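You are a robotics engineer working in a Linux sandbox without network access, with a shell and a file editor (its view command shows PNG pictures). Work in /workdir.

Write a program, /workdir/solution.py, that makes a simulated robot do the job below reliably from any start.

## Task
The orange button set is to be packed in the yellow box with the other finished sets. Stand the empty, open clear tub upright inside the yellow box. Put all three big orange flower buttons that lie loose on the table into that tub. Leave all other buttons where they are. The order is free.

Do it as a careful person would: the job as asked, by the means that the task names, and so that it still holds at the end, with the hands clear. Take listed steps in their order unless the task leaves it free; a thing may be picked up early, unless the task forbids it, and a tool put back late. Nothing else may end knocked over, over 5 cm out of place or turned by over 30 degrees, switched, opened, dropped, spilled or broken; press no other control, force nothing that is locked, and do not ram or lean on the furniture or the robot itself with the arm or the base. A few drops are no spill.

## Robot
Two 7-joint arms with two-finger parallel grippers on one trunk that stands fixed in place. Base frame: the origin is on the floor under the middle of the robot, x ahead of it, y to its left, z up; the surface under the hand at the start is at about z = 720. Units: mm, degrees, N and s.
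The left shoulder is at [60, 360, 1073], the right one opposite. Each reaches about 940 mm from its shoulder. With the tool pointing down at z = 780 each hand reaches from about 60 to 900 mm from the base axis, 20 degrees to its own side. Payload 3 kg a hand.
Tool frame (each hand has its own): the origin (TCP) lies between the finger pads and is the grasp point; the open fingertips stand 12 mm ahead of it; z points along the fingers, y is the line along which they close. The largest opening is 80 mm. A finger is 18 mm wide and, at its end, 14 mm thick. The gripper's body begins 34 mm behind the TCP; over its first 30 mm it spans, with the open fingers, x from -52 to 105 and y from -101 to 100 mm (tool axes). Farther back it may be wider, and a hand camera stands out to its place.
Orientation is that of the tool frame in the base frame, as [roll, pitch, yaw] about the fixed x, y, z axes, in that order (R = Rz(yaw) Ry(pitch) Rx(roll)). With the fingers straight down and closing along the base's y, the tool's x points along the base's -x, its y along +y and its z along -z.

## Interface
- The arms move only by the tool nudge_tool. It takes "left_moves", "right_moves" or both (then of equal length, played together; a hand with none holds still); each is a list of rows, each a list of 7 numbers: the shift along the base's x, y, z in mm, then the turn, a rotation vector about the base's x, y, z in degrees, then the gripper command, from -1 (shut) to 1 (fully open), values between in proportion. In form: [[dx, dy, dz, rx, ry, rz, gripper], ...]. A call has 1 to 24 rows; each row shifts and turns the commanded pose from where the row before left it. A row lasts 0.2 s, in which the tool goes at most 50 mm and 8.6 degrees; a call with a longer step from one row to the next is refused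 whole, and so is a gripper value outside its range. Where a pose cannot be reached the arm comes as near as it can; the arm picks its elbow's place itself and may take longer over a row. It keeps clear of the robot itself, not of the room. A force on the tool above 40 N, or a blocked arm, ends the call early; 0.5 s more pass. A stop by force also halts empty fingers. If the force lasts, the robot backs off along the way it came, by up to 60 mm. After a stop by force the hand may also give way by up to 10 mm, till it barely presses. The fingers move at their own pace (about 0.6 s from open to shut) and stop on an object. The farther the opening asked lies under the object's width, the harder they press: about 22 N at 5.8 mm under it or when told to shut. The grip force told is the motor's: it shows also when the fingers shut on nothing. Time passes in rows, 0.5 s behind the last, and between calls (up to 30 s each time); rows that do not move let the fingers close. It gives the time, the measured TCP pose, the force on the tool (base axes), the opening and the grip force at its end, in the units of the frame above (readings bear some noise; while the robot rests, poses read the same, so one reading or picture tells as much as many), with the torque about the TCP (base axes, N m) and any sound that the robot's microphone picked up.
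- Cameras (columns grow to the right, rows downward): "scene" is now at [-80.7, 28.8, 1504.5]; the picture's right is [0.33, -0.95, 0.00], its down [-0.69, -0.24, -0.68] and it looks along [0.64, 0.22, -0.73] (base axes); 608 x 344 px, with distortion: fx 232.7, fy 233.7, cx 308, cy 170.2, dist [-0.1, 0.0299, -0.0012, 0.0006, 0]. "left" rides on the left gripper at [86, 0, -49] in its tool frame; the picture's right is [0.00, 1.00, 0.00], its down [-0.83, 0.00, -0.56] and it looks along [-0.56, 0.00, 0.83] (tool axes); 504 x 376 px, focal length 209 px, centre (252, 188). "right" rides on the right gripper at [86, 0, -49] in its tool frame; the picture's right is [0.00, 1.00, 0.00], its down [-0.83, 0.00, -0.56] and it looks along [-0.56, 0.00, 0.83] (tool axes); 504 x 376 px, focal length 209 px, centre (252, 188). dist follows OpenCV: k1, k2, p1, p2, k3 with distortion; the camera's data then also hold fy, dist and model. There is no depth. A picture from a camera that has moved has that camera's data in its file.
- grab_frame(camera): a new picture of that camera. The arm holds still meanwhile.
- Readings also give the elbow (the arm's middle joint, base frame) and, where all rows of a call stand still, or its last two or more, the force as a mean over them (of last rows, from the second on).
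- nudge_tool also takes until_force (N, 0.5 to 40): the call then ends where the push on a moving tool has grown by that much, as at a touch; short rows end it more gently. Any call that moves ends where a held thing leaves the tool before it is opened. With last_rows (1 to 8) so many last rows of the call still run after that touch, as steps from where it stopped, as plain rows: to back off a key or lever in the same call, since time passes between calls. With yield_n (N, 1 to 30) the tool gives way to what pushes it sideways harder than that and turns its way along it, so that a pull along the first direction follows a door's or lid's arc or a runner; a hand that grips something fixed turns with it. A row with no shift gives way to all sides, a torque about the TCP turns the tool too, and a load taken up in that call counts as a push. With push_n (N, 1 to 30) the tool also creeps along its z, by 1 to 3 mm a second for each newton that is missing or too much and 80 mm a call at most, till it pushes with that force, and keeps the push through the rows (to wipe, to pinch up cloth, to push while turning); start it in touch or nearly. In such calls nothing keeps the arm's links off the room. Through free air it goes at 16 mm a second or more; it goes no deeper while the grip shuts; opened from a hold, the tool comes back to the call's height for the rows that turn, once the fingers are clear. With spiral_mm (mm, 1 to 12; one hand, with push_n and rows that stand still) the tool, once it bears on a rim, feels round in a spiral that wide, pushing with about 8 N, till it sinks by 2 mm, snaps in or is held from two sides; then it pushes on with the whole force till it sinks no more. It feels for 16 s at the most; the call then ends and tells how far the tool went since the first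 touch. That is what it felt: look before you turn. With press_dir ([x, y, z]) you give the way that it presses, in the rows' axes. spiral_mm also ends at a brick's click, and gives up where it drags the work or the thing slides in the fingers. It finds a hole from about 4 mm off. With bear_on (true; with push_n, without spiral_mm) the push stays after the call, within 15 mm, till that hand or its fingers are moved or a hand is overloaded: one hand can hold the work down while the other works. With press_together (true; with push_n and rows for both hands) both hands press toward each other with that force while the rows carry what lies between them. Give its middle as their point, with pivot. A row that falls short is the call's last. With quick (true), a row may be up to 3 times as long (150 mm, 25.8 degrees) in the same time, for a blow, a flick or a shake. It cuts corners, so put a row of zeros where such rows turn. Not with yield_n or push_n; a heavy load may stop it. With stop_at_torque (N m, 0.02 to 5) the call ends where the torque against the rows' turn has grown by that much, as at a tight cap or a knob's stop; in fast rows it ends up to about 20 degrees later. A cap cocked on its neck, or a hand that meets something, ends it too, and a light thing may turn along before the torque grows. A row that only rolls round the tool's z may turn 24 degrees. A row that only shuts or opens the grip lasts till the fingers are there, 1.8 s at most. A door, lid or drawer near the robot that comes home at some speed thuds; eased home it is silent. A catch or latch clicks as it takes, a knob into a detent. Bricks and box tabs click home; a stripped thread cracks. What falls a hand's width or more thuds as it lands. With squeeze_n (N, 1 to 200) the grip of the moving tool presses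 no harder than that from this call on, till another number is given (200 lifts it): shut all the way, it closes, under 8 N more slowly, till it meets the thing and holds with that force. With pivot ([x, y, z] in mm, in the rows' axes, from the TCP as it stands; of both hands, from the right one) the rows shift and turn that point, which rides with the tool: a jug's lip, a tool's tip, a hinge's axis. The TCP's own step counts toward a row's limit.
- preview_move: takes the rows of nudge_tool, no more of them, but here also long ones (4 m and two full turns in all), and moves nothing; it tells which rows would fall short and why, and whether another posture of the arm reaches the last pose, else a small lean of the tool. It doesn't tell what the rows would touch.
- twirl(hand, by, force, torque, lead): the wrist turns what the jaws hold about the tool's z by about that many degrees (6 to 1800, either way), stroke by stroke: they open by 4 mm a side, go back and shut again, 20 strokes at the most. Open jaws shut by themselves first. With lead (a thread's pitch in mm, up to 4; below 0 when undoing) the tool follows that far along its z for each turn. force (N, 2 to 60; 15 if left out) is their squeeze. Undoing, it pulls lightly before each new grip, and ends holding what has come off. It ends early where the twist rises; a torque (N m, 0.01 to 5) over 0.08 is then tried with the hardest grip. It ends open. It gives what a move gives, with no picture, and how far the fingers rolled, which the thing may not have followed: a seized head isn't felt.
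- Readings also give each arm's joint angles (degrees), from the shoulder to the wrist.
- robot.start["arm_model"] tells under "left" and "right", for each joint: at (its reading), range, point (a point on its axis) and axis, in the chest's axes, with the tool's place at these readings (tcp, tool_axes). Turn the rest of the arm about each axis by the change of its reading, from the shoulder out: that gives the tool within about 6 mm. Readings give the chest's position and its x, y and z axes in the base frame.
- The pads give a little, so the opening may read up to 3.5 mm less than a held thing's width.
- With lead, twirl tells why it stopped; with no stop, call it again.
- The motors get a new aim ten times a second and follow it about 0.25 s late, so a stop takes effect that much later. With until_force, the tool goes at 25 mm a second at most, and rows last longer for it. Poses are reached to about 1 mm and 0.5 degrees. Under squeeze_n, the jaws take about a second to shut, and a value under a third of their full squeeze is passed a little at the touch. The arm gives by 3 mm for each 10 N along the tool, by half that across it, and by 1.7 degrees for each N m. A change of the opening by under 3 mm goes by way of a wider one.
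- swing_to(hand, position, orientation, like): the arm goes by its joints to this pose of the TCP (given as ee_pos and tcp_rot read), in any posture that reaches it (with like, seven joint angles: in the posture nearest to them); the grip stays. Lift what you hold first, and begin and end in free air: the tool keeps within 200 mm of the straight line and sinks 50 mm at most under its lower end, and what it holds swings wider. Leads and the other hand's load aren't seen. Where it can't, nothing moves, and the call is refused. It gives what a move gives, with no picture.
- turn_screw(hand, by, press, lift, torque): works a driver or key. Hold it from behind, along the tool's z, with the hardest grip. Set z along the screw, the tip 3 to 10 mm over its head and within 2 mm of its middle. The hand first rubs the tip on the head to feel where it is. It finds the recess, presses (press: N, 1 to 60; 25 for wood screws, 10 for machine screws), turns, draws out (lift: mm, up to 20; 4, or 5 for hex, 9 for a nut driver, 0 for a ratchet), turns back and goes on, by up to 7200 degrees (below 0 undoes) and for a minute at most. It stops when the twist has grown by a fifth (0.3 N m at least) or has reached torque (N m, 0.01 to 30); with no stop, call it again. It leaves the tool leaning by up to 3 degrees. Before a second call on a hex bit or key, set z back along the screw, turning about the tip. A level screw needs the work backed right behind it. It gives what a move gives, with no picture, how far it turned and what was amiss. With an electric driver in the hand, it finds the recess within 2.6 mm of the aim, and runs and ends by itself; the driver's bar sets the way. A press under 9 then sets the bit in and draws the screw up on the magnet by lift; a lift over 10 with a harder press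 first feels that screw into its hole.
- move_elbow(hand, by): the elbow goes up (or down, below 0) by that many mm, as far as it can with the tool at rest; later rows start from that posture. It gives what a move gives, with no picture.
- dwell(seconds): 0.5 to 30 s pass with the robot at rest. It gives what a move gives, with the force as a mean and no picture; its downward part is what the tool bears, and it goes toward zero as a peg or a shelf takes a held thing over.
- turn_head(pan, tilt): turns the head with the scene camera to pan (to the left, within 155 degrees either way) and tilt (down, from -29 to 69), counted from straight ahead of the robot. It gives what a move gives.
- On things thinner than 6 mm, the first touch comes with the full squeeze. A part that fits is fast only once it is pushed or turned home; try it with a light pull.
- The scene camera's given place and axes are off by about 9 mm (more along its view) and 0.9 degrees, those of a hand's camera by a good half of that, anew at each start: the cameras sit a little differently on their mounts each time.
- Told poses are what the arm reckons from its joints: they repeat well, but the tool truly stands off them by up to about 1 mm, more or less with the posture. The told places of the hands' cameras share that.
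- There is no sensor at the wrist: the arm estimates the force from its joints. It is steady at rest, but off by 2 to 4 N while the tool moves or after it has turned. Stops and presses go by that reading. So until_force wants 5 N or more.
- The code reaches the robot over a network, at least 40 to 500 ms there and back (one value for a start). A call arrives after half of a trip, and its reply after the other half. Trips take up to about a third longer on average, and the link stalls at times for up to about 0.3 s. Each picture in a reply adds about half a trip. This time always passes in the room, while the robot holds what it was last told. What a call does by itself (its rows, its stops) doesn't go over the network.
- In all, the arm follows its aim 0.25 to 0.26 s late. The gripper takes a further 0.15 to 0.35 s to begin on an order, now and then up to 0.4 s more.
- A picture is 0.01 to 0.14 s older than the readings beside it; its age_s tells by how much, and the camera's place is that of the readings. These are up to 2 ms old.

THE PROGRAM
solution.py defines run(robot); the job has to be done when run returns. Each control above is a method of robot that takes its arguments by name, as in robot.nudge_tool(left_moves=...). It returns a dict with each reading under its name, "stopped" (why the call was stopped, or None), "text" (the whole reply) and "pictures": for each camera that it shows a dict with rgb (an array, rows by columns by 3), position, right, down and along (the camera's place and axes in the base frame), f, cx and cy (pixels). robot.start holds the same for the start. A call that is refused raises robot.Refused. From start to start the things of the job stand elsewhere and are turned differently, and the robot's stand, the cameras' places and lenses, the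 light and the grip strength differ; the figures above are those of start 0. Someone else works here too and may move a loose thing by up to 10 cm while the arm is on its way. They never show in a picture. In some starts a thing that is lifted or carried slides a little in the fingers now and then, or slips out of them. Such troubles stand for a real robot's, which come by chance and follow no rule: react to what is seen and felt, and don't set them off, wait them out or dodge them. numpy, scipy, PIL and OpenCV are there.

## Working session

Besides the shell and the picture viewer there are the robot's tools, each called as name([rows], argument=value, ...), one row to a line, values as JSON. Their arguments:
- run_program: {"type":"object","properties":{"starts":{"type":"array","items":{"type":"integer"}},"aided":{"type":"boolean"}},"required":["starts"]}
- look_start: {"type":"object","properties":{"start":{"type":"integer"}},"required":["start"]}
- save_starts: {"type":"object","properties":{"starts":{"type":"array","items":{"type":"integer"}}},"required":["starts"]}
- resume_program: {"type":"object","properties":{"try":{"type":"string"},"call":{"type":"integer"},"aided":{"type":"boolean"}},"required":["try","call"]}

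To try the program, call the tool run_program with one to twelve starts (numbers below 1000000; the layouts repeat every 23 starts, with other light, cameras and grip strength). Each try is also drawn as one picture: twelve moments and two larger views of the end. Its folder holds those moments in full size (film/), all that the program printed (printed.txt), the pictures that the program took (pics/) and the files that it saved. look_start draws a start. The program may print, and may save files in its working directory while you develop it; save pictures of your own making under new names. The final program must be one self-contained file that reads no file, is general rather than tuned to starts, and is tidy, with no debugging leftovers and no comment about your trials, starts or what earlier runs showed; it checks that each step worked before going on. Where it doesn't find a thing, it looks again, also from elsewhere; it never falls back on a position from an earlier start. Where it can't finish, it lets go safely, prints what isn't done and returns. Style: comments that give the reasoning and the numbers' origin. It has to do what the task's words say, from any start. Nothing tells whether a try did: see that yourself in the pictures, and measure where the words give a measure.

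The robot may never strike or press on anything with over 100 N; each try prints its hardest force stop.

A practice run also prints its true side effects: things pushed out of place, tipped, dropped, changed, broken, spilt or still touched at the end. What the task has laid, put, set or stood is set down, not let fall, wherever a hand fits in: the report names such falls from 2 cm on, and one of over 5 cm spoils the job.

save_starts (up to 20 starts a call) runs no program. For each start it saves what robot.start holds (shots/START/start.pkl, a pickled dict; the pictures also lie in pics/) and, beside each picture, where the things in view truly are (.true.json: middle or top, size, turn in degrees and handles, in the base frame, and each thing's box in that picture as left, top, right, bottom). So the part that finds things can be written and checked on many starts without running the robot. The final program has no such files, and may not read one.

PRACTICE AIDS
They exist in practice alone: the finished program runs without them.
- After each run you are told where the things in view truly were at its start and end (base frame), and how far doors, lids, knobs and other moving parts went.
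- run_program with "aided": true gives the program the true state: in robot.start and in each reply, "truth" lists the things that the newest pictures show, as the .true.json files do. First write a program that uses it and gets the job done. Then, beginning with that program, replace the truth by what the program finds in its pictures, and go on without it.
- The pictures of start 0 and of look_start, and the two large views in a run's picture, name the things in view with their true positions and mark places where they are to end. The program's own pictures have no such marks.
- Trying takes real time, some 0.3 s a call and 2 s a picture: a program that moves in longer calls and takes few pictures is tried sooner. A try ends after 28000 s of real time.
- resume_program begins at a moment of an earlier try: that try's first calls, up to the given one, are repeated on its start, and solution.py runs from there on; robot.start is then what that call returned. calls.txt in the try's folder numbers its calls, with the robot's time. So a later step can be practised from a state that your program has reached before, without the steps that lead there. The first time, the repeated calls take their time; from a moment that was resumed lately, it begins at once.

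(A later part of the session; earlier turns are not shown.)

```bash
cd /workdir; cat src/5_job.py
```

```text
# ---------------------------------------------------------------- the job

# Survey poses: hand, camera's place, heading, pitch. The first set covers the work area from above
# with overlap; the second is for what the first has missed, and looks from other sides.
SURVEY = [("left", (370, 130, 1120), 0, 24), ("left", (570, 140, 1060), 0, 15),
          ("right", (370, -240, 1120), 0, 24), ("right", (570, -270, 1060), 0, 15)]
SECOND_SURVEY = [("right", (330, -400, 1020), 60, 20), ("right", (520, -130, 1020), 50, 15),
                 ("right", (640, -400, 1040), -20, 10), ("left", (330, 200, 1020), -70, 20),
                 ("left", (470, 0, 1020), -10, 10), ("left", (640, 280, 1040), -70, 10)]

BUTTON_OPENING = 36.0     # 9 to spare on either side, yet narrow enough to pass between neighbours
# Places on the tub's floor (along, across): a button's width apart, with room for the open fingers.
SLOTS = np.array([[-6.0, -15.0, 0.0], [-6.0, 15.0, 0.0], [6.0, 0.0, 0.0]])
WALL_PLACE, WALL_SLANT = 52.0, 9.0    # the tub's short wall just under its rim, and its lean outward
# Centred, the tub would rock on the pile's ridge; 13 towards the high side it straddles the ridge
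# and still keeps 7 from the box's wall.
PILE_SHIFT = 13.0
MOST_TROUBLES = 8
UPRIGHT = 8.0             # as level as a tub can be relied on to stand on bags of buttons

Pick = namedtuple("Pick", "cost hand pose")


def tub_grip(end, flip, shallow):
    """The tool's frame in the tub's, pinching the middle of a short wall in line with its slant.

    Held so, the tub hangs level. `shallow` takes the wall higher up, to keep the body off the box.
    """
    sin, cos = np.sin(np.radians(WALL_SLANT)), np.cos(np.radians(WALL_SLANT))
    y, z = flip * np.array([cos, 0, -end * sin]), np.array([-end * sin, 0, -cos])
    return frame([end * WALL_PLACE, 0, TUB.rings[0][3]] - shallow * z, np.array([np.cross(y, z), y, z]).T)


def backed_off(pose, distance):
    return np.r_[carried(tool_frame(pose), [0, 0, -distance]), pose[3:]]


def has_moved(before, after, by):
    return np.linalg.norm(after[:2] - before[:2]) > by or abs(fold(after[3] - before[3], 180)) > by


class Job:
    def __init__(self, robot):
        self.hands = {side: Hand(robot, side) for side in ("left", "right")}
        self.box = self.stock = self.tub = None
        self.views = []         # the latest survey
        self.loose = []         # places of the big orange buttons on the table
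        self.packed = 0         # buttons last counted in the tub
        self.misses = []        # poses of the grasps that failed
        self.grip = None        # the tool's frame in the tub's, while a hand holds the tub
        self.uphill = None      # level direction to the high side of the pile in the box
        self.set_down = False   # whether the tub was last set down in the box, rather than dropped
        self.placings = self.shifts = 0

    # ------------------------------------------------------------ moving about

    def solids(self, tub=True):
        things = [(self.box, BOX), (self.stock, STOCK), (self.tub if tub and self.grip is None else None, TUB)]
        return [thing for thing in things if thing[0] is not None]

    def missed(self, pose):
        """How often a grasp like this one has failed."""
        return sum(np.linalg.norm(miss[:2] - pose[:2]) < 15 and abs(fold(miss[3] - pose[3], 180)) < 30
                   for miss in self.misses)

    def in_box(self, pose):
        return outside_by(pose, self.box, BOX) < -25

    def go(self, hand, goal):
        """Travel with one hand, after sending the other to its rest."""
        for other in self.hands.values():
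            if other is not hand and not other.resting():
                other.retire(self.solids())
        hand.travel(goal, self.solids())

    def look_from(self, hand, pose):
        """A picture from there. Wide open, empty fingers hide least."""
        if hand.load is None:
            hand.opening = FULLY_OPEN
        self.go(hand, pose)
        return hand.look()

    def nearest_hand(self, place):
        """The hand that reaches the place best; the one at work gets a start of 150 on the other."""
        return min(self.hands.values(), key=lambda hand: abs(hand.radius(place) - 480) + 150 * hand.resting())

    # ------------------------------------------------------------ finding things

    def take_views(self, poses):
        return [self.look_from(self.hands[side], self.hands[side].camera_pose(np.array(place, float), yaw, pitch))
                for side, place, yaw, pitch in poses]

    def calibrate_cameras(self):
        """Add two close views per hand of one loose button, 80 degrees apart, and fit the mounts.

        The close views tell a camera's shift from its turn, which the survey alone cannot.
        """
        marks = [place for view in self.views for spot, place in view.placed_spots()
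                 if spot.crowd < LOOSE_CROWD / 2 and 10 < spot.size < 20 and np.linalg.norm(place - view.told_place) < 520]
        views = list(self.views)
        for hand in (self.hands["right"], self.hands["left"]):
            tried = []
            for mark in sorted(marks, key=lambda place: abs(hand.radius(place) - 500)):
                if len(tried) == 3 or any(np.linalg.norm(mark - other) < 25 for other in tried):
                    continue
                tried.append(mark)
                pair = [self.look_from(hand, hand.view_pose(mark, 210, hand.bearing(mark) + turn, pitch))
                        for turn, pitch in ((-40, 0), (40, 30))]
                views += pair
                if all(any(np.linalg.norm(place - mark) < 30 for _, place in view.placed_spots()) for view in pair):
                    break
        mismatch = calibrate(views, {side: hand.mount for side, hand in self.hands.items()})
        if mismatch > 2.0:
            raise Trouble("the cameras could not be brought to agree")

    def loose_in(self, view):
        """Big orange buttons in the view that lie on the table, not in a tub or the box."""
        return [place for spot, place in view.placed_spots()
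                if spot.orange and 12 < spot.size < 21 and spot.crowd < 0.7
                and not any(view.behind(place, *solid) for solid in self.solids(tub=False))
                and (self.tub is None or outside_by(place, self.tub, TUB, ring=1) > 0)]

    def tub_fits(self, views, low, high):
        """Matches of the tub between low and high, best first: on the table, or on the box's pile."""
        fits = [fit for fit in search(TUB, views, TABLE, low, high)
                if all(outside_by(fit.pose, *solid) > 20 for solid in self.solids(tub=False))]
        if (low < self.box[:2]).all() and (self.box[:2] < high).all():
            piled = search(TUB, views, PILE, self.box[:2] - 70, self.box[:2] + 70, count=3)
            fits += [refine(TUB, views, fit.pose, range(6), (3.0, 1.5, 1.0)) for fit in piled]
        return sorted(fits, key=lambda fit: -fit.score)

    def see_tub(self, views, place):
        """Take the tub's pose from close views, if they show it within 130 of place."""
        fits = self.tub_fits(views, place[:2] - 130, place[:2] + 130)
        if fits and fits[0].score > CLEAR_MATCH:
            self.tub = fits[0].pose
            return True
        return False

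    def see_box(self, views):
        fit = search(BOX, views, TABLE, self.box[:2] - 130, self.box[:2] + 130, count=2)[0]
        if fit.score > CLEAR_MATCH:
            self.box = fit.pose
        return fit.score > CLEAR_MATCH

    def inspect_tub(self, place):
        """Look into the tub from above, for its pose and its buttons. Returns whether it is there."""
        if self.in_box(place):
            # On the pile the tub may lean; two views 90 apart along the box measure that.
            hand = self.hands["left"]
            yaw = fold(self.box[3], 180) - 90
            views = [self.look_from(hand, hand.view_pose(self.box[:3] + shift * unit(yaw + 90), 230, yaw, 25))
                     for shift in (-45, 45)]
            self.see_box(views)
        else:
            hand = self.nearest_hand(place)
            views = [self.look_from(hand, hand.view_pose(place, 210, hand.bearing(place), 20))]
        if not self.see_tub(views, place):
            return False
        if np.linalg.norm(self.tub[:2] - place[:2]) > 40 and not self.in_box(place):
            return self.inspect_tub(self.tub)
        self.packed = min(count_buttons(view, self.tub) for view in views)
        return True

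    def survey(self, thorough):
        """Find the box, the two tubs and the loose buttons anew."""
        self.views = self.take_views(SURVEY + SECOND_SURVEY * thorough)
        if not any(hand.mount.any() for hand in self.hands.values()):
            self.calibrate_cameras()
        box = search(BOX, self.views, TABLE, WORK_LOW, WORK_HIGH, count=3)[0]
        if box.score < CLEAR_MATCH:
            raise Trouble("the yellow box was not found")
        self.box, self.tub = box.pose, None
        self.stock = find_stock(self.views, self.box)
        if self.uphill is None:
            self.uphill = high_side(self.views, self.box) * unit(self.box[3] + 90)
        # From afar a table's corner can pass for the tub, so each match has to hold from close by.
        checked = []
        for fit in self.tub_fits(self.views, WORK_LOW, WORK_HIGH):
            if len(checked) < 3 and all(np.linalg.norm(fit.pose[:2] - other[:2]) > 50 for other in checked):
                checked.append(fit.pose)
                if self.inspect_tub(fit.pose):
                    break
        else:
            raise Trouble("the clear tub was not found standing")
        self.loose = []
        sightings = [(np.linalg.norm(place - view.told_place), place) for view in self.views for place in self.loose_in(view)]
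        for _, place in sorted(sightings, key=lambda sighting: sighting[0]):
            if all(np.linalg.norm(place - other) > 12 for other in self.loose):
                self.loose.append(place)

    def bare_place(self):
        """The barest patch of the table that both hands reach, away from where the tub was."""
        def untidiness(place):
            grid, odd = clutter(self.views, place, 75)
            crowded = any(outside_by(place, *solid) < 170 for solid in self.solids(tub=False))
            return odd.mean() + crowded + (self.tub is not None and outside_by(place, self.tub, TUB) < 30)
        return min(plane_grid((380, -140), (520, 80), 40.0, TABLE).reshape(-1, 3), key=untidiness)

    # ------------------------------------------------------------ buttons

    def release_pose(self, hand, slot):
        """Where the hand lets go of a button in the tub, and how far that is above the floor.

        The fingers part along the tub's length, and their tips stay a button's thickness above the
        floor (2 thick) so as not to press on those already there. Only the box can keep them higher.
        """
        place = carried(thing_frame(self.tub), slot + [0, 0, 2 + 3.5 + FINGERTIP])
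        options = []
        for turn in (-90, 90):
            pose = hand.pose_of(tool_frame([*place, self.tub[3] + turn, 0, 0]))
            for extra in range(0, 45, 2):
                if clearance(carried(tool_frame(raised(pose, extra)), BODY), self.solids()) > 2:
                    if hand.suits(raised(pose, extra)):
                        options.append((raised(pose, extra), extra))
                    break
        return min(options, key=lambda o: 20 * o[1] + abs(hand.twist(o[0])), default=(None, None))

    def plan_pick(self, button, views, hands):
        """The hand and pose to pick the button with, or None.

        Of the poses that keep the hand off the tubs and the box, the best has the barest table under
        its fingers, leans least and leaves the least turning on the way to the tub.
        """
        grid, odd = clutter(views, button, 45)
        odd[np.linalg.norm(grid - button, axis=2) < 13] = 0
        options = []
        for hand in hands:
            release, extra = self.release_pose(hand, SLOTS[2])
            if release is None or (extra > 10 and not self.in_box(self.tub)):
                continue
            for lean, yaw in itertools.product((0, 4, -4, 8, -8, 14, -14, -20), range(0, 360, 10)):
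                # Leaning, the fingertips are lowest at one edge, which then has to meet the button.
                matrix = tool_frame([0, 0, 0, yaw, lean, 0])
                low = carried(matrix, [-9.0 * np.sign(lean), 0, FINGERTIP])[2]
                aim = carried(matrix, [np.clip(-0.5 * lean, -5, 5), 0, FINGERTIP])
                matrix[:3, 3] = [*(button - aim)[:2], TABLE - low]
                pose, tips = hand.pose_of(matrix), carried(matrix, fingers(BUTTON_OPENING))
                if (not hand.suits(pose) or clearance(carried(matrix, BODY), self.solids()) < 4
                        or any(outside_by(tips, *solid).min() < 3 for solid in self.solids())):
                    continue
                under = (np.abs((grid - pose[:3]) @ unit(yaw)) < 12) & (np.abs((grid - button) @ unit(yaw + 90)) < 35)
                cost = (6000 * np.mean(odd[under] ** 2) + 8 * abs(lean) + 300 * self.missed(pose) + 40 * hand.resting()
                        + 0.3 * abs(pose[3] - release[3]) + 0.3 * abs(hand.twist(pose))
                        + 0.2 * (hand.stretch(pose) + hand.stretch(release)))
                options.append(Pick(cost, hand, pose))
        return min(options, key=lambda option: option.cost, default=None)

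    def pick_button(self, button, hand, pose):
        """Aim anew from right above the button, feel for the table, and grip it."""
        for _ in range(4):
            hand.opening = BUTTON_OPENING
            self.go(hand, raised(pose, 60))
            view = hand.look()
            seen = min(self.loose_in(view), key=lambda place: np.linalg.norm(place - button), default=None)
            if seen is None or np.linalg.norm(seen - button) > 130:
                raise Trouble("a button is no longer where it was seen")
            shift, button = seen - button, seen
            if np.linalg.norm(shift) < 6:
                break
            plan = self.plan_pick(button, [view], [hand])
            if plan is None:
                raise Trouble("a button was moved out of this hand's way")
            pose = plan.pose
        else:
            raise Trouble("a button could not be aimed at")
        pose[:2] += shift[:2]
        self.loose = [place for place in self.loose if np.linalg.norm(place - button) > 12]
        # The button is 3 thick, so the tips have to be at the table itself, yet free to slide on it.
        # A touch 2.4 too high is a finger on another button, unless it comes again from another side.
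        allowed = 2.4 + 3 * any(np.linalg.norm(miss[:2] - pose[:2]) < 15 for miss in self.misses)
        self.misses.append(pose)
        hand.move(raised(pose, 25))
        hand.feel_to(raised(pose, -3), 8)
        if hand.pose[2] - pose[2] > allowed:
            raise Trouble("the fingers met something above the table")
        hand.move(raised(hand.pose, 0.7))
        hand.grip(0.0, squeeze_n=15.0)
        # A big flower is 18 to 19 across, and the pads give by up to 3.5.
        if not 14.5 < hand.width < 22:
            hand.grip(BUTTON_OPENING)
            raise Trouble("the fingers did not get hold of a button")
        self.misses.pop()
        hand.load = block((-9, 9), (-9, 9), (FINGERTIP, FINGERTIP))

    def put_button(self, hand):
        """Carry the button low to the tub, aim anew from above its rim, and set it on the floor."""
        slot = SLOTS[min(self.packed, 2)]
        for _ in range(4):
            pose, before = self.release_pose(hand, slot)[0], self.tub
            if pose is None:
                raise Trouble("the tub is out of this hand's reach")
            above = raised(pose, max(0.0, rim_height(self.tub, TUB) + 7 + FINGERTIP - pose[2]))
            hand.move(raised(hand.pose, max(0.0, TABLE + 47 + FINGERTIP - hand.pose[2])))
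            self.go(hand, above)
            view = hand.look()
            if not self.see_tub([view], before):
                view = self.look_from(hand, hand.view_pose(before, 240, hand.pose[3], 15))
                if not self.see_tub([view], before):
                    raise Trouble("the tub is no longer where it was seen")
            elif not has_moved(before, self.tub, 6):
                break
        else:
            raise Trouble("the tub could not be aimed at")
        # The tub looks the same both ways round, and its buttons may have slid.
        taken = [place for spot, place in view.placed_spots() if outside_by(place, self.tub, TUB) < 0]
        slot = max([*SLOTS, *-SLOTS], key=lambda s: min(
            [np.linalg.norm((carried(thing_frame(self.tub), s) - place)[:2]) for place in taken] + [19 + abs(s[1]) / 10]))
        pose = self.release_pose(hand, slot)[0]
        if pose is None:
            raise Trouble("the tub is out of this hand's reach")
        hand.move(raised(pose, hand.pose[2] - pose[2]))
        if hand.feel_to(pose, 4) > 10:
            raise Trouble("the fingers met something above the tub's floor")
        hand.grip(26.0)
        hand.move(raised(hand.pose, 60), stride=20.0)

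    def pack_button(self):
        plans = [self.plan_pick(button, self.views, self.hands.values()) for button in self.loose]
        if None in plans and self.shifts < 2 and not self.set_down:
            # The tub may be what is in the way, or stand where the hand that gets the button can't go.
            return self.shift_tub()
        self.loose = [button for button, plan in zip(self.loose, plans) if plan is not None]
        if not self.loose:
            return None
        plans = [plan for plan in plans if plan is not None]
        easiest = min(range(len(plans)), key=lambda k: plans[k].cost)
        button, plan = self.loose.pop(easiest), plans[easiest]
        before = self.packed
        self.pick_button(button, plan.hand, plan.pose)
        self.put_button(plan.hand)
        if not self.inspect_tub(self.tub) or self.packed <= before:
            raise Trouble("the button is not to be seen in the tub")

    # ------------------------------------------------------------ the tub

    def plan_carry(self, hand, goals):
        """The grip and the goal (of those given) for carrying the tub with this hand, or None."""
        options = []
        for end, flip, shallow, goal in itertools.product((1, -1), (1, -1), (0, 2, 4, 6), goals):
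            grip = tub_grip(end, flip, shallow)
            start, finish = (hand.pose_of(thing_frame(pose) @ grip) for pose in (self.tub, goal))
            if all(hand.suits(pose) and clearance(carried(tool_frame(pose), BODY), self.solids(tub=False)) > 1
                   for pose in (start, finish)):
                cost = (50 * shallow + 0.3 * abs(start[3] - finish[3]) + 0.3 * abs(hand.twist(start))
                        + 0.3 * abs(hand.twist(finish)) + 0.5 * max(hand.stretch(start), hand.stretch(finish)))
                options.append((cost + 300 * self.missed(start), grip, goal))
        return min(options, key=lambda option: option[0])[1:] if options else None

    def pick_tub(self, hand, grip):
        """Aim anew from just above the wall and pinch it. Returns False if the tub has been moved."""
        before = self.tub
        hand.opening = 26.0
        self.go(hand, backed_off(hand.pose_of(thing_frame(before) @ grip), 50))
        if not self.see_tub([hand.look()], before) or has_moved(before, self.tub, 6):
            return False
        # Of the two ways round that the tub's pose can be told, keep the one that the grip is for.
        self.tub = np.r_[self.tub[:2], before[2], before[3] + fold(self.tub[3] - before[3], 180), before[4:]]
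        pose = hand.pose_of(thing_frame(self.tub) @ grip)
        self.misses.append(pose)
        hand.move(backed_off(pose, 25))
        if hand.feel_to(pose, 3) > 4:
            raise Trouble("the fingers met something above the tub's wall")
        hand.grip(0.0, squeeze_n=200.0)
        if not 1.0 < hand.width < 8.0:
            hand.grip(26.0)
            raise Trouble("the fingers did not get hold of the tub's wall")
        self.misses.pop()
        self.grip, self.set_down = grip, False
        hand.load = carried(np.linalg.inv(grip), outline(TUB, np.zeros(6))[0][0])
        # 20 clears the bags and buttons on the table, and a slip from there does no harm.
        hand.move(raised(hand.pose, 20), stride=10.0)
        return True

    def held_tub(self, hand, view):
        """The tub's pose in the fingers as the view shows it, since it may have slid."""
        matrix = tool_frame(hand.pose) @ np.linalg.inv(self.grip)
        expected = np.r_[matrix[:3, 3], Rotation.from_matrix(matrix[:3, :3]).as_euler("ZYX", degrees=True)]
        fit = refine(TUB, [view], expected, range(6), (3.0, 1.5, 1.0))
        return fit

    def let_go_of_tub(self, hand, goal):
        """Lower the tub to goal or to a touch, part the fingers a little and draw them off its wall."""
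        pose = hand.pose_of(thing_frame(goal) @ self.grip)
        while clearance(carried(tool_frame(pose), BODY), self.solids(tub=False)) < 1:
            pose = raised(pose, 1)
        hand.move(raised(pose, hand.pose[2] - pose[2]), raised(pose, min(hand.pose[2] - pose[2], 15)), stride=15.0)
        if hand.feel_to(pose, 8) > 10:
            raise Trouble("the tub met something on its way down")
        hand.grip(14.0)
        self.grip, self.tub = None, goal
        hand.move(backed_off(hand.pose, 25), stride=5.0)
        hand.move(raised(hand.pose, 40))

    def stand_on_table(self, hand, goal):
        self.go(hand, raised(hand.pose_of(thing_frame(goal) @ self.grip), 20))
        self.let_go_of_tub(hand, goal)

    def shift_tub(self):
        """Move the tub to a bare patch that both hands reach."""
        place = self.bare_place()
        goals = [np.r_[place, heading, 0, 0] for heading in range(0, 360, 30)]
        for hand in sorted(self.hands.values(), key=lambda hand: abs(hand.radius(self.tub) - 520)):
            plan = self.plan_carry(hand, goals)
            if plan is not None:
                break
        else:
            raise Trouble("no hand can take hold of the tub")
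        if self.pick_tub(hand, plan[0]):
            self.shifts += 1
            self.stand_on_table(hand, plan[1])
        if not self.inspect_tub(self.tub):
            raise Trouble("the tub is no longer where it was seen")

    def box_goal(self, heading):
        """The tub's pose on the pile, lengthwise in the box and the way round nearest to heading."""
        across = unit(self.box[3] + 90)
        place = self.box[:2] + PILE_SHIFT * np.sign(across @ self.uphill) * across[:2]
        return np.r_[place, PILE + 3, heading + fold(self.box[3] - heading, 180), 0, 0]

    def stand_tub_in_box(self):
        """Carry the tub over the box with the left hand, on whose side it is, aim anew and lower it."""
        hand = self.hands["left"]
        plan = self.plan_carry(hand, [self.box_goal(0), self.box_goal(180)])
        if plan is None:
            self.placings += 1
            return self.shift_tub()
        if not self.pick_tub(hand, plan[0]):
            if not self.inspect_tub(self.tub):
                raise Trouble("the tub is no longer where it was seen")
            return None
        goal = plan[1]
        for _ in range(4):
            # travel lifts the tub over the rim only once it comes near the box.
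            pose = hand.pose_of(thing_frame(goal) @ self.grip)
            self.go(hand, raised(pose, 0))
            before, view = self.box, hand.look()
            if not self.see_box([view]):
                raise Trouble("the box is no longer where it was seen")
            goal = self.box_goal(goal[3])
            if not has_moved(before, self.box, 8):
                break
        else:
            raise Trouble("the box could not be aimed at")
        held = self.held_tub(hand, view)
        self.let_go_of_tub(hand, goal)
        self.set_down = True
        self.placings += 1
        packed = self.packed
        if not self.inspect_tub(goal):
            raise Trouble("the tub is not to be seen in the box")
        self.packed = packed
        return None

    # ------------------------------------------------------------ the whole

    def undone(self):
        """What is still to do, in words."""
        parts = []
        if self.packed < BUTTONS:
            parts.append(f"{BUTTONS - self.packed} of the {BUTTONS} orange buttons not seen in the tub")
        if self.tub is None or not self.in_box(self.tub):
            parts.append("tub not in the box")
        elif tilt_of(self.tub) > UPRIGHT:
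            parts.append(f"tub leans by {tilt_of(self.tub):.0f} degrees")
        elif not self.set_down:
            parts.append("tub fell into the box")
        return parts

    def free_hands(self):
        """Set whatever is held on a bare patch of the table, and lift the hands clear."""
        for hand in self.hands.values():
            if hand.load is not None and self.grip is not None:
                heading = hand.pose[3] + 90 * np.sign(self.grip[0, 1])
                self.stand_on_table(hand, np.r_[self.bare_place(), heading, 0, 0])
            elif hand.load is not None:
                pose = np.r_[self.bare_place()[:2], TABLE + FINGERTIP + 1, hand.pose[3], 0, 0]
                self.go(hand, raised(pose, 46))
                hand.feel_to(pose, 4)
                hand.grip(BUTTON_OPENING)
        self.grip = None
        for hand in self.hands.values():
            if hand.pose[2] < TABLE + 130:
                hand.move(raised(hand.pose, TABLE + 140 - hand.pose[2]), stride=25.0)

    def work(self):
        troubles, fresh, thorough = 0, False, False
        for _ in range(30):
            try:
                if not fresh:
                    self.free_hands()
                    self.survey(thorough)
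                    fresh = True
                elif not self.undone():
                    break
                elif self.packed < BUTTONS and self.loose:
                    self.pack_button()
                elif self.packed < BUTTONS and not thorough:
                    fresh, thorough = False, True
                elif self.placings < 3 and (not self.set_down or tilt_of(self.tub) > UPRIGHT):
                    self.stand_tub_in_box()
                else:
                    break
            except Trouble as trouble:
                print("Looking again, as", trouble)
                troubles, thorough, fresh = troubles + 1, not fresh, False
                if troubles == MOST_TROUBLES:
                    break
        self.free_hands()
        for hand in self.hands.values():
            hand.retire(self.solids())


def run(robot):
    job = Job(robot)
    job.work()
    print("Not done: " + "; ".join(job.undone()) if job.undone() else "Done.")
```

```bash
cd /workdir; cat src/2_calib.py src/3_outline.py src/9_dev.py; cat dev/nt.sh dev/load.py dev/build.sh dev/ed.py
```

```text
def calibrate(views, mounts):
    """Correct the hand cameras' mounts, in place, till all views agree on where the buttons lie.

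    Spots are paired by nearness, with a gate that narrows as the mounts improve; the robust loss
    drops wrong pairs and buttons that were moved meanwhile. Returns the mismatch left, in mm.
    """
    hands = list(mounts)
    spots = [[s for s in view.spots if s.crowd < LOOSE_CROWD and s.size > 8] for view in views]
    pixels = np.array([s.pixel for row in spots for s in row]).reshape(-1, 2)
    orange = np.array([s.orange for row in spots for s in row])
    owner = np.array([k for k, row in enumerate(spots) for _ in row])

    def places(values):
        for hand, value in zip(hands, values.reshape(-1, 6)):
            mounts[hand][:] = value
        return np.vstack([v.on_plane(pixels[owner == k], BUTTON_Z)[:, :2] for k, v in enumerate(views)])

    def residuals(values, a, b):
        found = places(values)
        return np.r_[(found[a] - found[b]).ravel(), values / np.tile(MOUNT_SPREAD, len(hands))]

    values, mismatch = np.concatenate([mounts[hand] for hand in hands]), np.inf
    for gate in (30.0, 12.0, 5.0):
        found = places(values)
        apart = np.linalg.norm(found[:, None] - found[None], axis=2)
        apart[(orange[:, None] != orange[None]) | (owner[:, None] == owner[None])] = np.inf
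        pairs = [(a, b) for a, b in np.argwhere(apart < gate) if a < b
                 and apart[a, b] == apart[a, owner == owner[b]].min() == apart[owner == owner[a], b].min()]
        if len(pairs) < 4:
            break
        a, b = np.transpose(pairs)
        values = least_squares(residuals, values, args=(a, b), loss="cauchy", f_scale=gate / 4).x
        found = places(values)
        mismatch = float(np.median(np.linalg.norm(found[a] - found[b], axis=1)))
    return mismatch


# ---------------------------------------------------------------- tub and box

Fit = namedtuple("Fit", "pose score")


def outline(shape, poses):
    """Points and tangents of the shape's rings at each of the poses."""
    points, tangents = map(np.vstack, zip(*(rounded_rect(*ring) for ring in shape.rings)))
    poses = np.atleast_2d(poses)
    axes = thing_axes(poses).transpose(0, 2, 1)
    return poses[:, None, :3] + points @ axes, tangents @ axes


def refine(shape, views, pose, free=(0, 1, 3), reaches=(4.0, 2.0, 1.0)):
    """Climb from pose to the best match, changing only the pose's free entries.

    The score is the mean edge match of the outline's visible part; it is 0 unless the views
    together show at least half of one outline.
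    """
    pose = np.array(pose, float)
    # One degree moves the tub's ends by about one millimetre, so the steps are alike in both.
    moves = np.zeros((3 ** len(free), 6))
    moves[:, list(free)] = list(itertools.product((0, -1, 1), repeat=len(free)))
    moves = moves[np.count_nonzero(moves, axis=1) <= 3]
    for reach in reaches:
        for step in (reach / 2, reach / 5):
            for _ in range(12):
                points, tangents = outline(shape, pose + step * moves)
                seen = [view.sees(points[0]) for view in views]
                if np.sum(seen) < points.shape[1] / 2:
                    return Fit(pose, 0.0)
                scores = sum(view.edges(shape, points, tangents, reach) @ part
                             for view, part in zip(views, seen) if part.any()) / np.sum(seen)
                best = int(np.argmax(scores))
                if best == 0:
                    break
                pose = pose + step * moves[best]
    return Fit(pose, float(scores[best]))


def search(shape, views, z, low, high, count=6, step=3.0):
    """The best matches of the shape, standing level with its foot at z, between low and high.

    The edges of all views are laid onto each ring's plane, where trying every place at one
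    heading is a single correlation.
    """
    margin = shape.rings[0][0] / 2 + 15
    half = int(margin / step)
    layers = []
    for ring in shape.rings:
        grid = plane_grid(np.subtract(low, margin), np.add(high, margin), step, z + ring[3])
        # The matches along 0 and 45 degrees are the two parts of the doubled-angle vector.
        parts = [sum(view.edges(shape, grid, unit(t), step) for view in views) for t in (0, 45)]
        seen = sum(view.sees(grid) for view in views)
        layers.append((rounded_rect(*ring), (np.dstack(parts) / np.maximum(seen, 1)[..., None]).astype(np.float32)))
    headings = np.arange(0.0, 180.0, 6.0)
    scores = np.zeros((len(headings), *grid.shape[:2]), np.float32)
    for score, heading in zip(scores, headings):
        axes = thing_axes([0, 0, 0, heading, 0, 0])
        for (points, tangents), layer in layers:
            i, j = np.round((points @ axes.T)[:, :2] / step).astype(int).T + half
            angle = 2 * np.arctan2(*(tangents @ axes.T)[:, 1::-1].T)
            for part, weights in enumerate((np.cos(angle), np.sin(angle))):
                kernel = np.zeros((2 * half + 1, 2 * half + 1), np.float32)
                np.add.at(kernel, (i, j), weights)
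                score += cv2.filter2D(layer[..., part], -1, kernel, borderType=cv2.BORDER_CONSTANT)
    scores, grid = scores[:, half:-half, half:-half], grid[half:-half, half:-half]
    best, fits = scores.max(0), []
    for _ in range(count):
        i, j = np.unravel_index(np.argmax(best), best.shape)
        fits.append(refine(shape, views, [*grid[i, j, :2], z, headings[np.argmax(scores[:, i, j])], 0, 0]))
        best[np.linalg.norm(grid - grid[i, j], axis=2) < 20] = -np.inf
    return sorted(fits, key=lambda fit: -fit.score)


def find_stock(views, box):
    """The tub of mixed buttons: the rim round the most speckled patch outside the box, or None."""
    grid = plane_grid(WORK_LOW, WORK_HIGH, 2.0, TABLE + 8)
    speckle = np.zeros(grid.shape[:2])
    for view in views:
        patch = view.sample(view.rgb, view.project(grid))
        # A heap varies by over a tenth of white from button to button nearly everywhere, while
        # a cloth's edge or a few loose buttons do so on a small share of the same area.
        varied = blur(np.abs(patch - blur(patch, 2.5)).max(2), 1.5) > 0.1
        speckle = np.maximum(speckle, blur(1.0 * (varied & view.sees(grid) & ~view.behind(grid, box, BOX)), 12))
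    middle = grid[np.unravel_index(np.argmax(speckle), speckle.shape)][:2]
    if speckle.max() < 0.55:
        return None
    return search(STOCK, views, TABLE, middle - 40, middle + 40, count=2)[0].pose


def count_buttons(view, tub):
    """How many big flowers lie on the tub's floor. It goes by area, as they may touch each other."""
    grid = plane_grid(tub[:2] - 60, tub[:2] + 60, 0.5, tub[2] + 4)
    r, g, b = cv2.split(view.sample(view.rgb, view.project(grid)))
    floor = outside_by(grid, tub, TUB, ring=1) < 4
    red = (r - np.minimum(g, b)) * floor
    orange = (red > max(0.15, 0.5 * np.percentile(red[floor], 99))).astype(np.uint8)
    orange = cv2.morphologyEx(orange, cv2.MORPH_CLOSE, cv2.getStructuringElement(cv2.MORPH_ELLIPSE, (11, 11)))
    contours, _ = cv2.findContours(orange, cv2.RETR_EXTERNAL, cv2.CHAIN_APPROX_SIMPLE)
    return sum(round(0.25 * cv2.contourArea(contour) / BUTTON_AREA) for contour in contours)


def high_side(views, box):
    """Towards which long wall the bags in the box are piled higher: 1 for the left one, else -1.

    The bags overlap like shingles and stand highest to the left of the line from the pink set at
    one end of the pile to the green set at the other.
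    """
    inside = plane_grid((-80, -40), (80, 40), 2.0, PILE - TABLE - 5)
    slope = 0.0
    for view in views:
        points = carried(thing_frame(box), inside)
        r, g, _ = cv2.split(view.sample(view.rgb, view.project(points)))
        greenness = (g - r) / (g + r + 0.1)
        slope += np.sum((greenness - np.median(greenness)) * inside[..., 0] * view.sees(points))
    return 1.0 if slope > 0 else -1.0


def clutter(views, place, radius):
    """Table points round place, and how much each differs from the bare table (0 to 1).

    Of the views that show most of that patch, the nearest is taken.
    """
    grid = plane_grid(place[:2] - radius, place[:2] + radius, 1.5, BUTTON_Z)
    view = max(views, key=lambda v: v.sees(grid).mean() - np.linalg.norm(v.told_place - place) / 2000)
    patch, seen = view.sample(view.rgb, view.project(grid)), view.sees(grid)
    if not seen.any():
        return grid, np.ones(seen.shape)
    odd = np.abs(patch - np.median(patch[seen], axis=0)).max(2)
    return grid, np.where(seen, np.clip((odd - 0.02) / 0.25, 0, 1), 0.1)


# ---- development hooks
import pickle, traceback, sys
np.set_printoptions(suppress=True, precision=1, linewidth=200)
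LOG = []; NOTES = open("notes.txt", "w"); NOW = {"t": 0, "truth": []}
def note(*a): print(f"{NOW['t']:6.1f}", *a, file=NOTES, flush=True)
def _truth(name): return [(t["centre"], fold(t["yaw"] + 90, 180), t["tilt"], t["foot_top_z"]) for t in NOW["truth"] if t["name"].startswith(name) and "centre" in t]
def _look(self):
    r = self.robot.grab_frame(camera=self.side); p = r["pictures"][self.side]; NOW["truth"] = r.get("truth", [])
    f = sys._getframe(1); tag = f.f_code.co_name
    if tag == "look_from": tag = f.f_back.f_code.co_name if f.f_back.f_code.co_name != "<listcomp>" else f.f_back.f_back.f_code.co_name
    LOG.append(dict(tag=tag, side=self.side, pic=p, truth=r.get("truth"), mount=self.mount, width=self.width, pose=self.pose, t=NOW["t"]))
    note("  look", len(LOG) - 1, tag, self.side, *(("T tub", _truth("sorting tub"), "B", [t[0] for t in _truth("20 mm")]) if NOW["truth"] and tag not in ("take_views", "calibrate_cameras") else ()))
    return View(p, self.mount, self.width)
Hand.look = _look
_read0 = Hand._read
def _read(self, reply):
    _read0(self, reply); NOW["t"] = reply["t"]
    note("     ", self.side, self.pose, "w", self.width, "q", np.round(self.joints).astype(int), (reply["stopped"] or "")[:60], [k + ":" + str(v) for k, v in reply.items() if "sound" in k or "heard" in k] or "")
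Hand._read = _read
def _wrap(cls, name, show):
    f = getattr(cls, name)
    def g(self, *a, **k):
        if not name.startswith(("see", "held", "plan")): note(">", name)
        try: r = f(self, *a, **k)
        except Trouble as e: note("!", name, e); raise
        if show: note("<", name, *show(self, r))
        return r
    setattr(cls, name, g)
_wrap(Job, "survey", lambda s, r: ("box", s.box, "stock", s.stock, "loose", np.array(s.loose)[..., :2].tolist() and np.array(s.loose)[:, :2].ravel(), "up", s.uphill))
_wrap(Job, "calibrate_cameras", lambda s, r: [h.mount for h in s.hands.values()])
_wrap(Job, "see_tub", lambda s, r: (r, s.tub, "tilt", s.tub is not None and round(tilt_of(s.tub), 1), NOW.get("fits")))
_wrap(Job, "see_box", lambda s, r: (r, s.box, _truth("yellow box")[:1]))
_wrap(Job, "inspect_tub", lambda s, r: (r, "packed", s.packed))
_wrap(Job, "held_tub", lambda s, r: (r,))
_wrap(Job, "plan_pick", lambda s, r: (r and (round(r.cost), r.hand.side, r.pose),))
_wrap(Job, "plan_carry", lambda s, r: (r and (r[0][:3, 3], r[0][0, 1], r[1]),))
for n in ("pick_button", "put_button", "pick_tub", "let_go_of_tub", "shift_tub", "stand_tub_in_box", "free_hands"): _wrap(Job, n, None)
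_fits0 = Job.tub_fits
def _fits(self, *a):
    r = _fits0(self, *a); NOW["fits"] = [round(f.score, 2) for f in r[:3]]; return r
Job.tub_fits = _fits
MOST_TROUBLES = 3
_run0 = run
def run(robot):
    try: _run0(robot)
    except Exception: print(traceback.format_exc()[-1500:])
    print("t", NOW["t"], "pics", len(LOG))
    pickle.dump(LOG, open("log.pkl", "wb"))
#!/bin/sh
# notes around a pattern: nt.sh run pattern before after [max]
grep -B$3 -A$4 -m${5:-9} "$2" /workdir/runs/$1/notes.txt | sed 's/\.0\([],]\)/\1/g; s/  */ /g; s/ q \[[^]]*\]//' | cut -c1-190
import glob, pickle, numpy as np
def source(*parts):
    g={}; exec(compile(''.join(open(f'/workdir/src/{p}.py').read() for p in parts),'src','exec'),g); return g
def logs(pat='runs/011_*'):
    return {d.split('start')[-1]:pickle.load(open(d+'/log.pkl','rb')) for d in sorted(glob.glob('/workdir/'+pat))}
def truths(L,name):
    return np.unique([t['centre']+[t['yaw']] for e in L for t in e[3] if t['name'].startswith(name) and 'centre' in t],axis=0)
#!/bin/sh
cd /workdir; cat src/[0-5]_*.py "$@" > solution.py; python3 -m py_compile solution.py && wc -l solution.py
def sub(path, pairs):
    path='/workdir/src/'+path; s=open(path).read()
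    for a,b in pairs:
        assert s.count(a)==1,(path,a,s.count(a)); s=s.replace(a,b)
    open(path,'w').write(s)
def cut(path,a,b,new):
    path='/workdir/src/'+path; s=open(path).read(); i=s.index(a); j=s.index(b,i); open(path,'w').write(s[:i]+new+s[j:])
```

```bash
cd /workdir; ls runs/015_start0 runs/015_start0/pics | head -80; cut -c1-220 runs/015_start0/notes.txt | head -120
```

```text
runs/015_start0:
calls.txt
film
film.png
log.pkl
notes.txt
pics
printed.txt
solution.py

runs/015_start0/pics:
000_left.json
000_left.png
000_right.json
000_right.png
000_scene.json
000_scene.png
003_left.json
003_left.png
006_left.json
006_left.png
010_right.json
010_right.png
012_right.json
012_right.png
015_right.json
015_right.png
017_right.json
017_right.png
021_left.json
021_left.png
024_left.json
024_left.png
027_left.json
027_left.png
029_left.json
029_left.png
041_left.json
041_left.png
043_left.json
043_left.png
047_right.json
047_right.png
049_right.json
049_right.png
053_right.json
053_right.png
055_right.json
055_right.png
069_left.json
069_left.png
071_left.json
071_left.png
075_right.json
075_right.png
077_right.json
077_right.png
080_right.json
080_right.png
082_right.json
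082_right.png
   0.0       left [ 605.8  182.9 1071.2   -0.     0.    -0. ] w 79.9 q [ 12   4   6 113   0  63  18]  
   0.0       right [ 461.7 -272.6 1056.7   -0.1    0.1   -0.1] w 79.9 q [  7 -23   5 145   2  58  11]  
   0.0 > free_hands
   0.0 > survey
   1.9       right [ 459.3 -479.7  999.9   -0.1    0.    -0.2] w 79.9 q [ -4 -17 -12 148  -5  49 -13]  
   3.9       left [ 428.9  130.2 1039.9   -0.    23.7   -0. ] w 79.9 q [ 16  -5  11 127  12  80  23]  
   3.9   look 0 take_views left
   6.7       left [640.1 140.5 990.5  -0.2  15.3  -0. ] w 79.9 q [13 26  7 93  2 76 19]  
   6.7   look 1 take_views left
  10.2       left [ 459.7  479.3 1000.5    0.2    0.     0.1] w 79.9 q [ -7 -17 -10 148  -4  49 -14]  
  12.5       right [ 429.1 -239.8 1040.9    0.2   24.     0.1] w 79.9 q [  9 -11   6 133   7  81  12]  
  12.5   look 2 take_views right
  15.1       right [ 640.3 -270.8  989.1   -0.1   15.3   -0. ] w 79.9 q [  6  20   2 102   1  74   8]  
  15.1   look 3 take_views right
  15.1 > calibrate_cameras
  17.8       right [ 471.7 -117.8  881.7  -10.8   -0.4   -0.3] w 79.9 q [ 21   7  10 142  -2  30  43]  
  17.8   look 4 calibrate_cameras right
  22.3       right [511.6 -61.2 844.4  68.9  30.    0.2] w 79.9 q [ 25  33  15 107 -24  71 -16]  
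  22.3   look 5 calibrate_cameras right
  26.4       right [ 459.4 -479.8  999.8    0.2    0.1    0.3] w 79.9 q [-10 -17  -7 148  -3  49 -14]  
  29.2       left [392.8 161.1 880.8 -72.4   0.3  -0.3] w 79.9 q [ 22  -5   9 158   1  26 -42]  
  29.2   look 6 calibrate_cameras left
  33.6       left [463.  153.3 843.8   7.6  29.7   0. ] w 79.9 q [ 16  20   6 127  14  60  20]  
  33.6   look 7 calibrate_cameras left
  33.6 < calibrate_cameras [ 0.8 -4.  -4.4 -0.4 -0.2 -0.3] [ 2.6  2.8 11.6 -0.5 -0.3  0.3]
  33.6 > inspect_tub
  42.2       left [ 391.2 -131.6  854.9  -56.1   20.     0. ] w 79.9 q [ 40  36  19  99 -12  67   7]  
  42.2   look 8 inspect_tub left T tub [([369.0, -98.0, 740.0], -81.0, 0, [720.0, 760.0])] B [[481.0, -192.0, 722.0], [486.0, -126.0, 722.0]]
  42.2 < see_tub True [369.1 -98.1 720.   99.1   0.    0. ] tilt 0.0 [0.93, 0.93, 0.93]
  42.2 < inspect_tub True packed 0
  42.2 < survey box [641.1 171.8 720.    3.3   0.    0. ] stock [ 690.6 -466.4  720.    -4.3    0.     0. ] loose [ 480.5 -191.5  485.6 -125.4  396.6  144.5] up [-0.1  1.   0. ]
  42.2 < plan_pick (259, 'right', array([ 480.5, -191.5,  732. ,   90. ,    0. ,    0. ]))
  42.2 < plan_pick (258, 'right', array([ 485.6, -125.4,  732. ,   10. ,    0. ,    0. ]))
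  42.2 < plan_pick (229, 'left', array([396.6, 144.5, 732. , -80. ,   0. ,   0. ]))
  42.2 > pick_button
  46.7       left [397.4 145.1 792.1 -79.7   0.    0.3] w 35.6 q [ 12  15  16 154 -19  12 -34]  
  46.7   look 9 pick_button left T tub [([369.0, -98.0, 740.0], -81.0, 0, [720.0, 760.0])] B [[481.0, -192.0, 722.0], [397.0, 144.0, 722.0], [486.0, -126.0, 722.0]]
  48.2       left [396.9 144.2 757.2 -80.2   0.2  -0.2] w 35.6 q [ 19  22   8 152 -26   7 -28]  
  51.7       left [397.2 144.3 732.4 -80.2   0.    0.2] w 35.6 q [ 22  27   4 150 -28   4 -26] stopped in row 13 (left hand): the force on the tool changed 
  52.7       left [397.2 144.3 732.4 -80.2   0.    0.2] w 35.6 q [ 22  27   4 150 -28   4 -26]  
  55.5       left [396.6 144.2 733.5 -80.1   0.    0.2] w 17.5 q [ 22  27   4 150 -28   4 -26]  
  55.5 > put_button
  56.5       left [396.8 144.1 778.5 -80.1   0.    0.2] w 17.8 q [ 14  18  14 153 -23  11 -31]  
  57.7       left [398.1 135.3 778.4 -83.3   0.    0.3] w 0.0 q [ 13  18  15 152 -24  11 -32] stopped in row 2 (left hand): the held thing left the tool;  
  57.7 ! put_button the left hand lost what it held
  57.7 > free_hands
  59.3       left [397.9 136.2 859.8 -83.3   0.    0.3] w 0.0 q [  4   2  29 155  -1  24 -49]  
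  59.3 > survey
  63.2       left [ 428.6  130.1 1041.1   -0.2   24.1    0. ] w 79.9 q [  0  -5  27 126  13  81  21]  
  63.2   look 10 take_views left
  65.7       left [640.1 139.7 989.2   0.2  15.1  -0.1] w 79.9 q [ 1 27 22 94 -4 76 24]  
  65.7   look 11 take_views left
  69.3       left [ 460.7  480.1 1000.8    0.2   -0.3    0.3] w 79.9 q [-23 -17   7 148   3  48 -19]  
  71.5       right [ 428.4 -239.2 1039.8   -0.1   23.9    0.2] w 79.9 q [  4 -12  10 134   8  81  12]  
  71.5   look 12 take_views right
  74.2       right [ 640.9 -270.7  990.3    0.2   15.1   -0.2] w 79.9 q [  2  20   7 102   0  74   9]  
  74.2   look 13 take_views right
  74.2 > inspect_tub
  82.8       right [400.2 -68.5 855.   40.7  20.   -0. ] w 79.9 q [ 19  16  22 133  -7  53   5]  
  82.8   look 14 inspect_tub right T tub [([369.0, -98.0, 740.0], -81.0, 0, [720.0, 760.0])] B [[481.0, -192.0, 722.0], [486.0, -126.0, 722.0]]
  82.8 < see_tub True [369.  -97.1 720.   98.8   0.    0. ] tilt 0.0 [0.89, 0.89, 0.89]
  82.8 < inspect_tub True packed 0
  82.8 < survey box [641.4 171.9 720.    3.4   0.    0. ] stock [ 690.5 -465.9  720.    -4.4    0.     0. ] loose [ 480.5 -191.6  485.7 -125.3  385.4  146.8] up [-0.1  1.   0. ]
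  82.8 < plan_pick (212, 'right', array([ 480.5, -191.6,  732. ,   70. ,    0. ,    0. ]))
  82.8 < plan_pick (220, 'right', array([ 485.7, -125.3,  732. ,   10. ,    0. ,    0. ]))
  82.8 < plan_pick (238, 'right', array([385.4, 146.8, 732. , 100. ,   0. ,   0. ]))
  82.8 > pick_button
  87.8       right [ 480.7 -192.2  791.6   69.7   -0.2   -0.1] w 36.0 q [  1  20  17 145 -19  17 -34]  
  87.8   look 15 pick_button right T tub [([369.0, -98.0, 740.0], -81.0, 0, [720.0, 760.0])] B [[481.0, -192.0, 722.0], [486.0, -126.0, 722.0]]
  89.3       right [ 480.3 -191.8  757.4   70.1    0.2   -0.1] w 36.0 q [  6  26  12 143 -24  13 -30]  
  92.9       right [ 479.7 -192.8  732.    70.1   -0.1    0.2] w 36.0 q [  8  30   8 141 -26  10 -28] stopped in row 13 (right hand): the force on the tool change 
  94.0       right [ 479.7 -192.8  732.1   70.1   -0.1    0.3] w 36.0 q [  9  30   8 141 -26   9 -28]  
  96.2       right [ 480.1 -192.6  732.5   70.1   -0.1    0.3] w 17.5 q [  8  30   8 141 -26  10 -28]  
  96.2 > put_button
  97.2       right [ 480.4 -192.6  778.9   70.    -0.1    0.2] w 17.5 q [  3  22  15 144 -22  15 -32]  
  99.7       right [ 399.7 -111.   779.7   17.5   -0.2   -0.1] w 0.0 q [ 28  18   6 150  -9  11  26] stopped in row 9 (right hand): the held thing left the tool; 
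  99.7 ! put_button the right hand lost what it held
  99.7 > free_hands
 101.3       right [ 400.3 -112.6  859.5   17.5   -0.2   -0.2] w 0.0 q [ 25   3  11 153  -1  24  19]  
 101.3 > survey
 104.1       right [ 460.  -479.4 1000.2    0.4    0.2    0. ] w 0.0 q [ -2 -17 -15 148  -6  49 -12]  
 106.8       left [ 428.3  129.4 1040.2   -0.1   24.    -0.2] w 79.9 q [ -3  -5  30 126  13  81  21]  
 106.8   look 16 take_views left
 109.3       left [640.8 140.6 989.9   0.1  15.1   0.2] w 79.9 q [-3 28 26 93 -6 76 25]  
 109.3   look 17 take_views left
 112.9       left [ 459.8  479.8 1000.7    0.1    0.     0.1] w 79.9 q [-25 -17   8 148   3  49 -19]  
 115.1       right [ 428.2 -240.1 1040.7    0.1   23.8    0.2] w 79.9 q [ 12 -12   3 134   6  81  12]  
 115.1   look 18 take_views right
 117.8       right [ 640.4 -270.4  989.7   -0.1   15.2   -0. ] w 79.9 q [  8  20   0 102   2  74   7]  
 117.8   look 19 take_views right
 117.8 > inspect_tub
 125.1       right [400.3 -68.8 854.9  40.3  19.8  -0.1] w 79.9 q [ 25  15  15 133  -5  53   4]  
 125.1   look 20 inspect_tub right T tub [([369.0, -98.0, 740.0], -81.0, 0, [720.0, 760.0])] B [[451.0, -160.0, 722.0], [486.0, -126.0, 722.0]]
 125.1 < see_tub True [369.1 -96.7 720.   99.4   0.    0. ] tilt 0.0 [0.88, 0.88, 0.88]
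 125.1 < inspect_tub True packed 0
 125.1 < survey box [640.8 171.8 720.    3.2   0.    0. ] stock [ 690.4 -467.   720.    -3.6    0.     0. ] loose [ 485.6 -126.   385.2  147.1  451.3 -159.2] up [-0.1  1.   0. ]
 125.1 < plan_pick (229, 'right', array([ 485.6, -126. ,  732. ,   90. ,    0. ,    0. ]))
 125.1 < plan_pick (239, 'right', array([385.2, 147.1, 732. , 100. ,   0. ,   0. ]))
 125.1 < plan_pick (208, 'right', array([ 451.3, -159.2,  732. ,   10. ,    0. ,    0. ]))
 125.1 > pick_button
 130.3       right [ 451.  -158.6  792.    10.2    0.     0.1] w 35.6 q [ 22  18   4 148  -6  15  21]  
 130.3   look 21 pick_button right T tub [([369.0, -98.0, 740.0], -81.0, 0, [720.0, 760.0])] B [[451.0, -160.0, 722.0], [486.0, -126.0, 722.0]]
 131.8       right [ 451.9 -159.5  757.3    9.7   -0.1    0.1] w 35.6 q [ 23  24   3 146  -7  10  22]  
 135.2       right [ 451.6 -158.6  732.    10.1    0.    -0.1] w 35.6 q [ 24  29   2 144  -7   7  22] stopped in row 13 (right hand): the force on the tool change 
 136.2       right [ 451.6 -158.6  733.2   10.1    0.    -0.1] w 35.6 q [ 24  29   2 144  -7   7  22]  
 140.2       right [ 451.6 -158.7  733.1   10.1    0.    -0.1] w 0.0 q [ 24  29   2 144  -7   7  22]  
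 141.8       right [ 451.6 -158.6  733.1   10.1    0.    -0.1] w 36.0 q [ 24  29   2 144  -7   7  22]  
 141.8 ! pick_button the fingers did not get hold of a button
 141.8 > free_hands
 143.8       right [ 451.2 -159.1  859.9   10.1    0.    -0.3] w 36.0 q [ 19   6   8 149  -1  25  18]  
 145.1       left [459.8 480.  999.1   0.1   0.    0. ] w 79.9 q [-25 -17   8 148   3  48 -19]  
 147.7       right [ 460.1 -479.6  999.4    0.1    0.2    0. ] w 36.0 q [ -3 -17 -14 148  -6  49 -13]  
```

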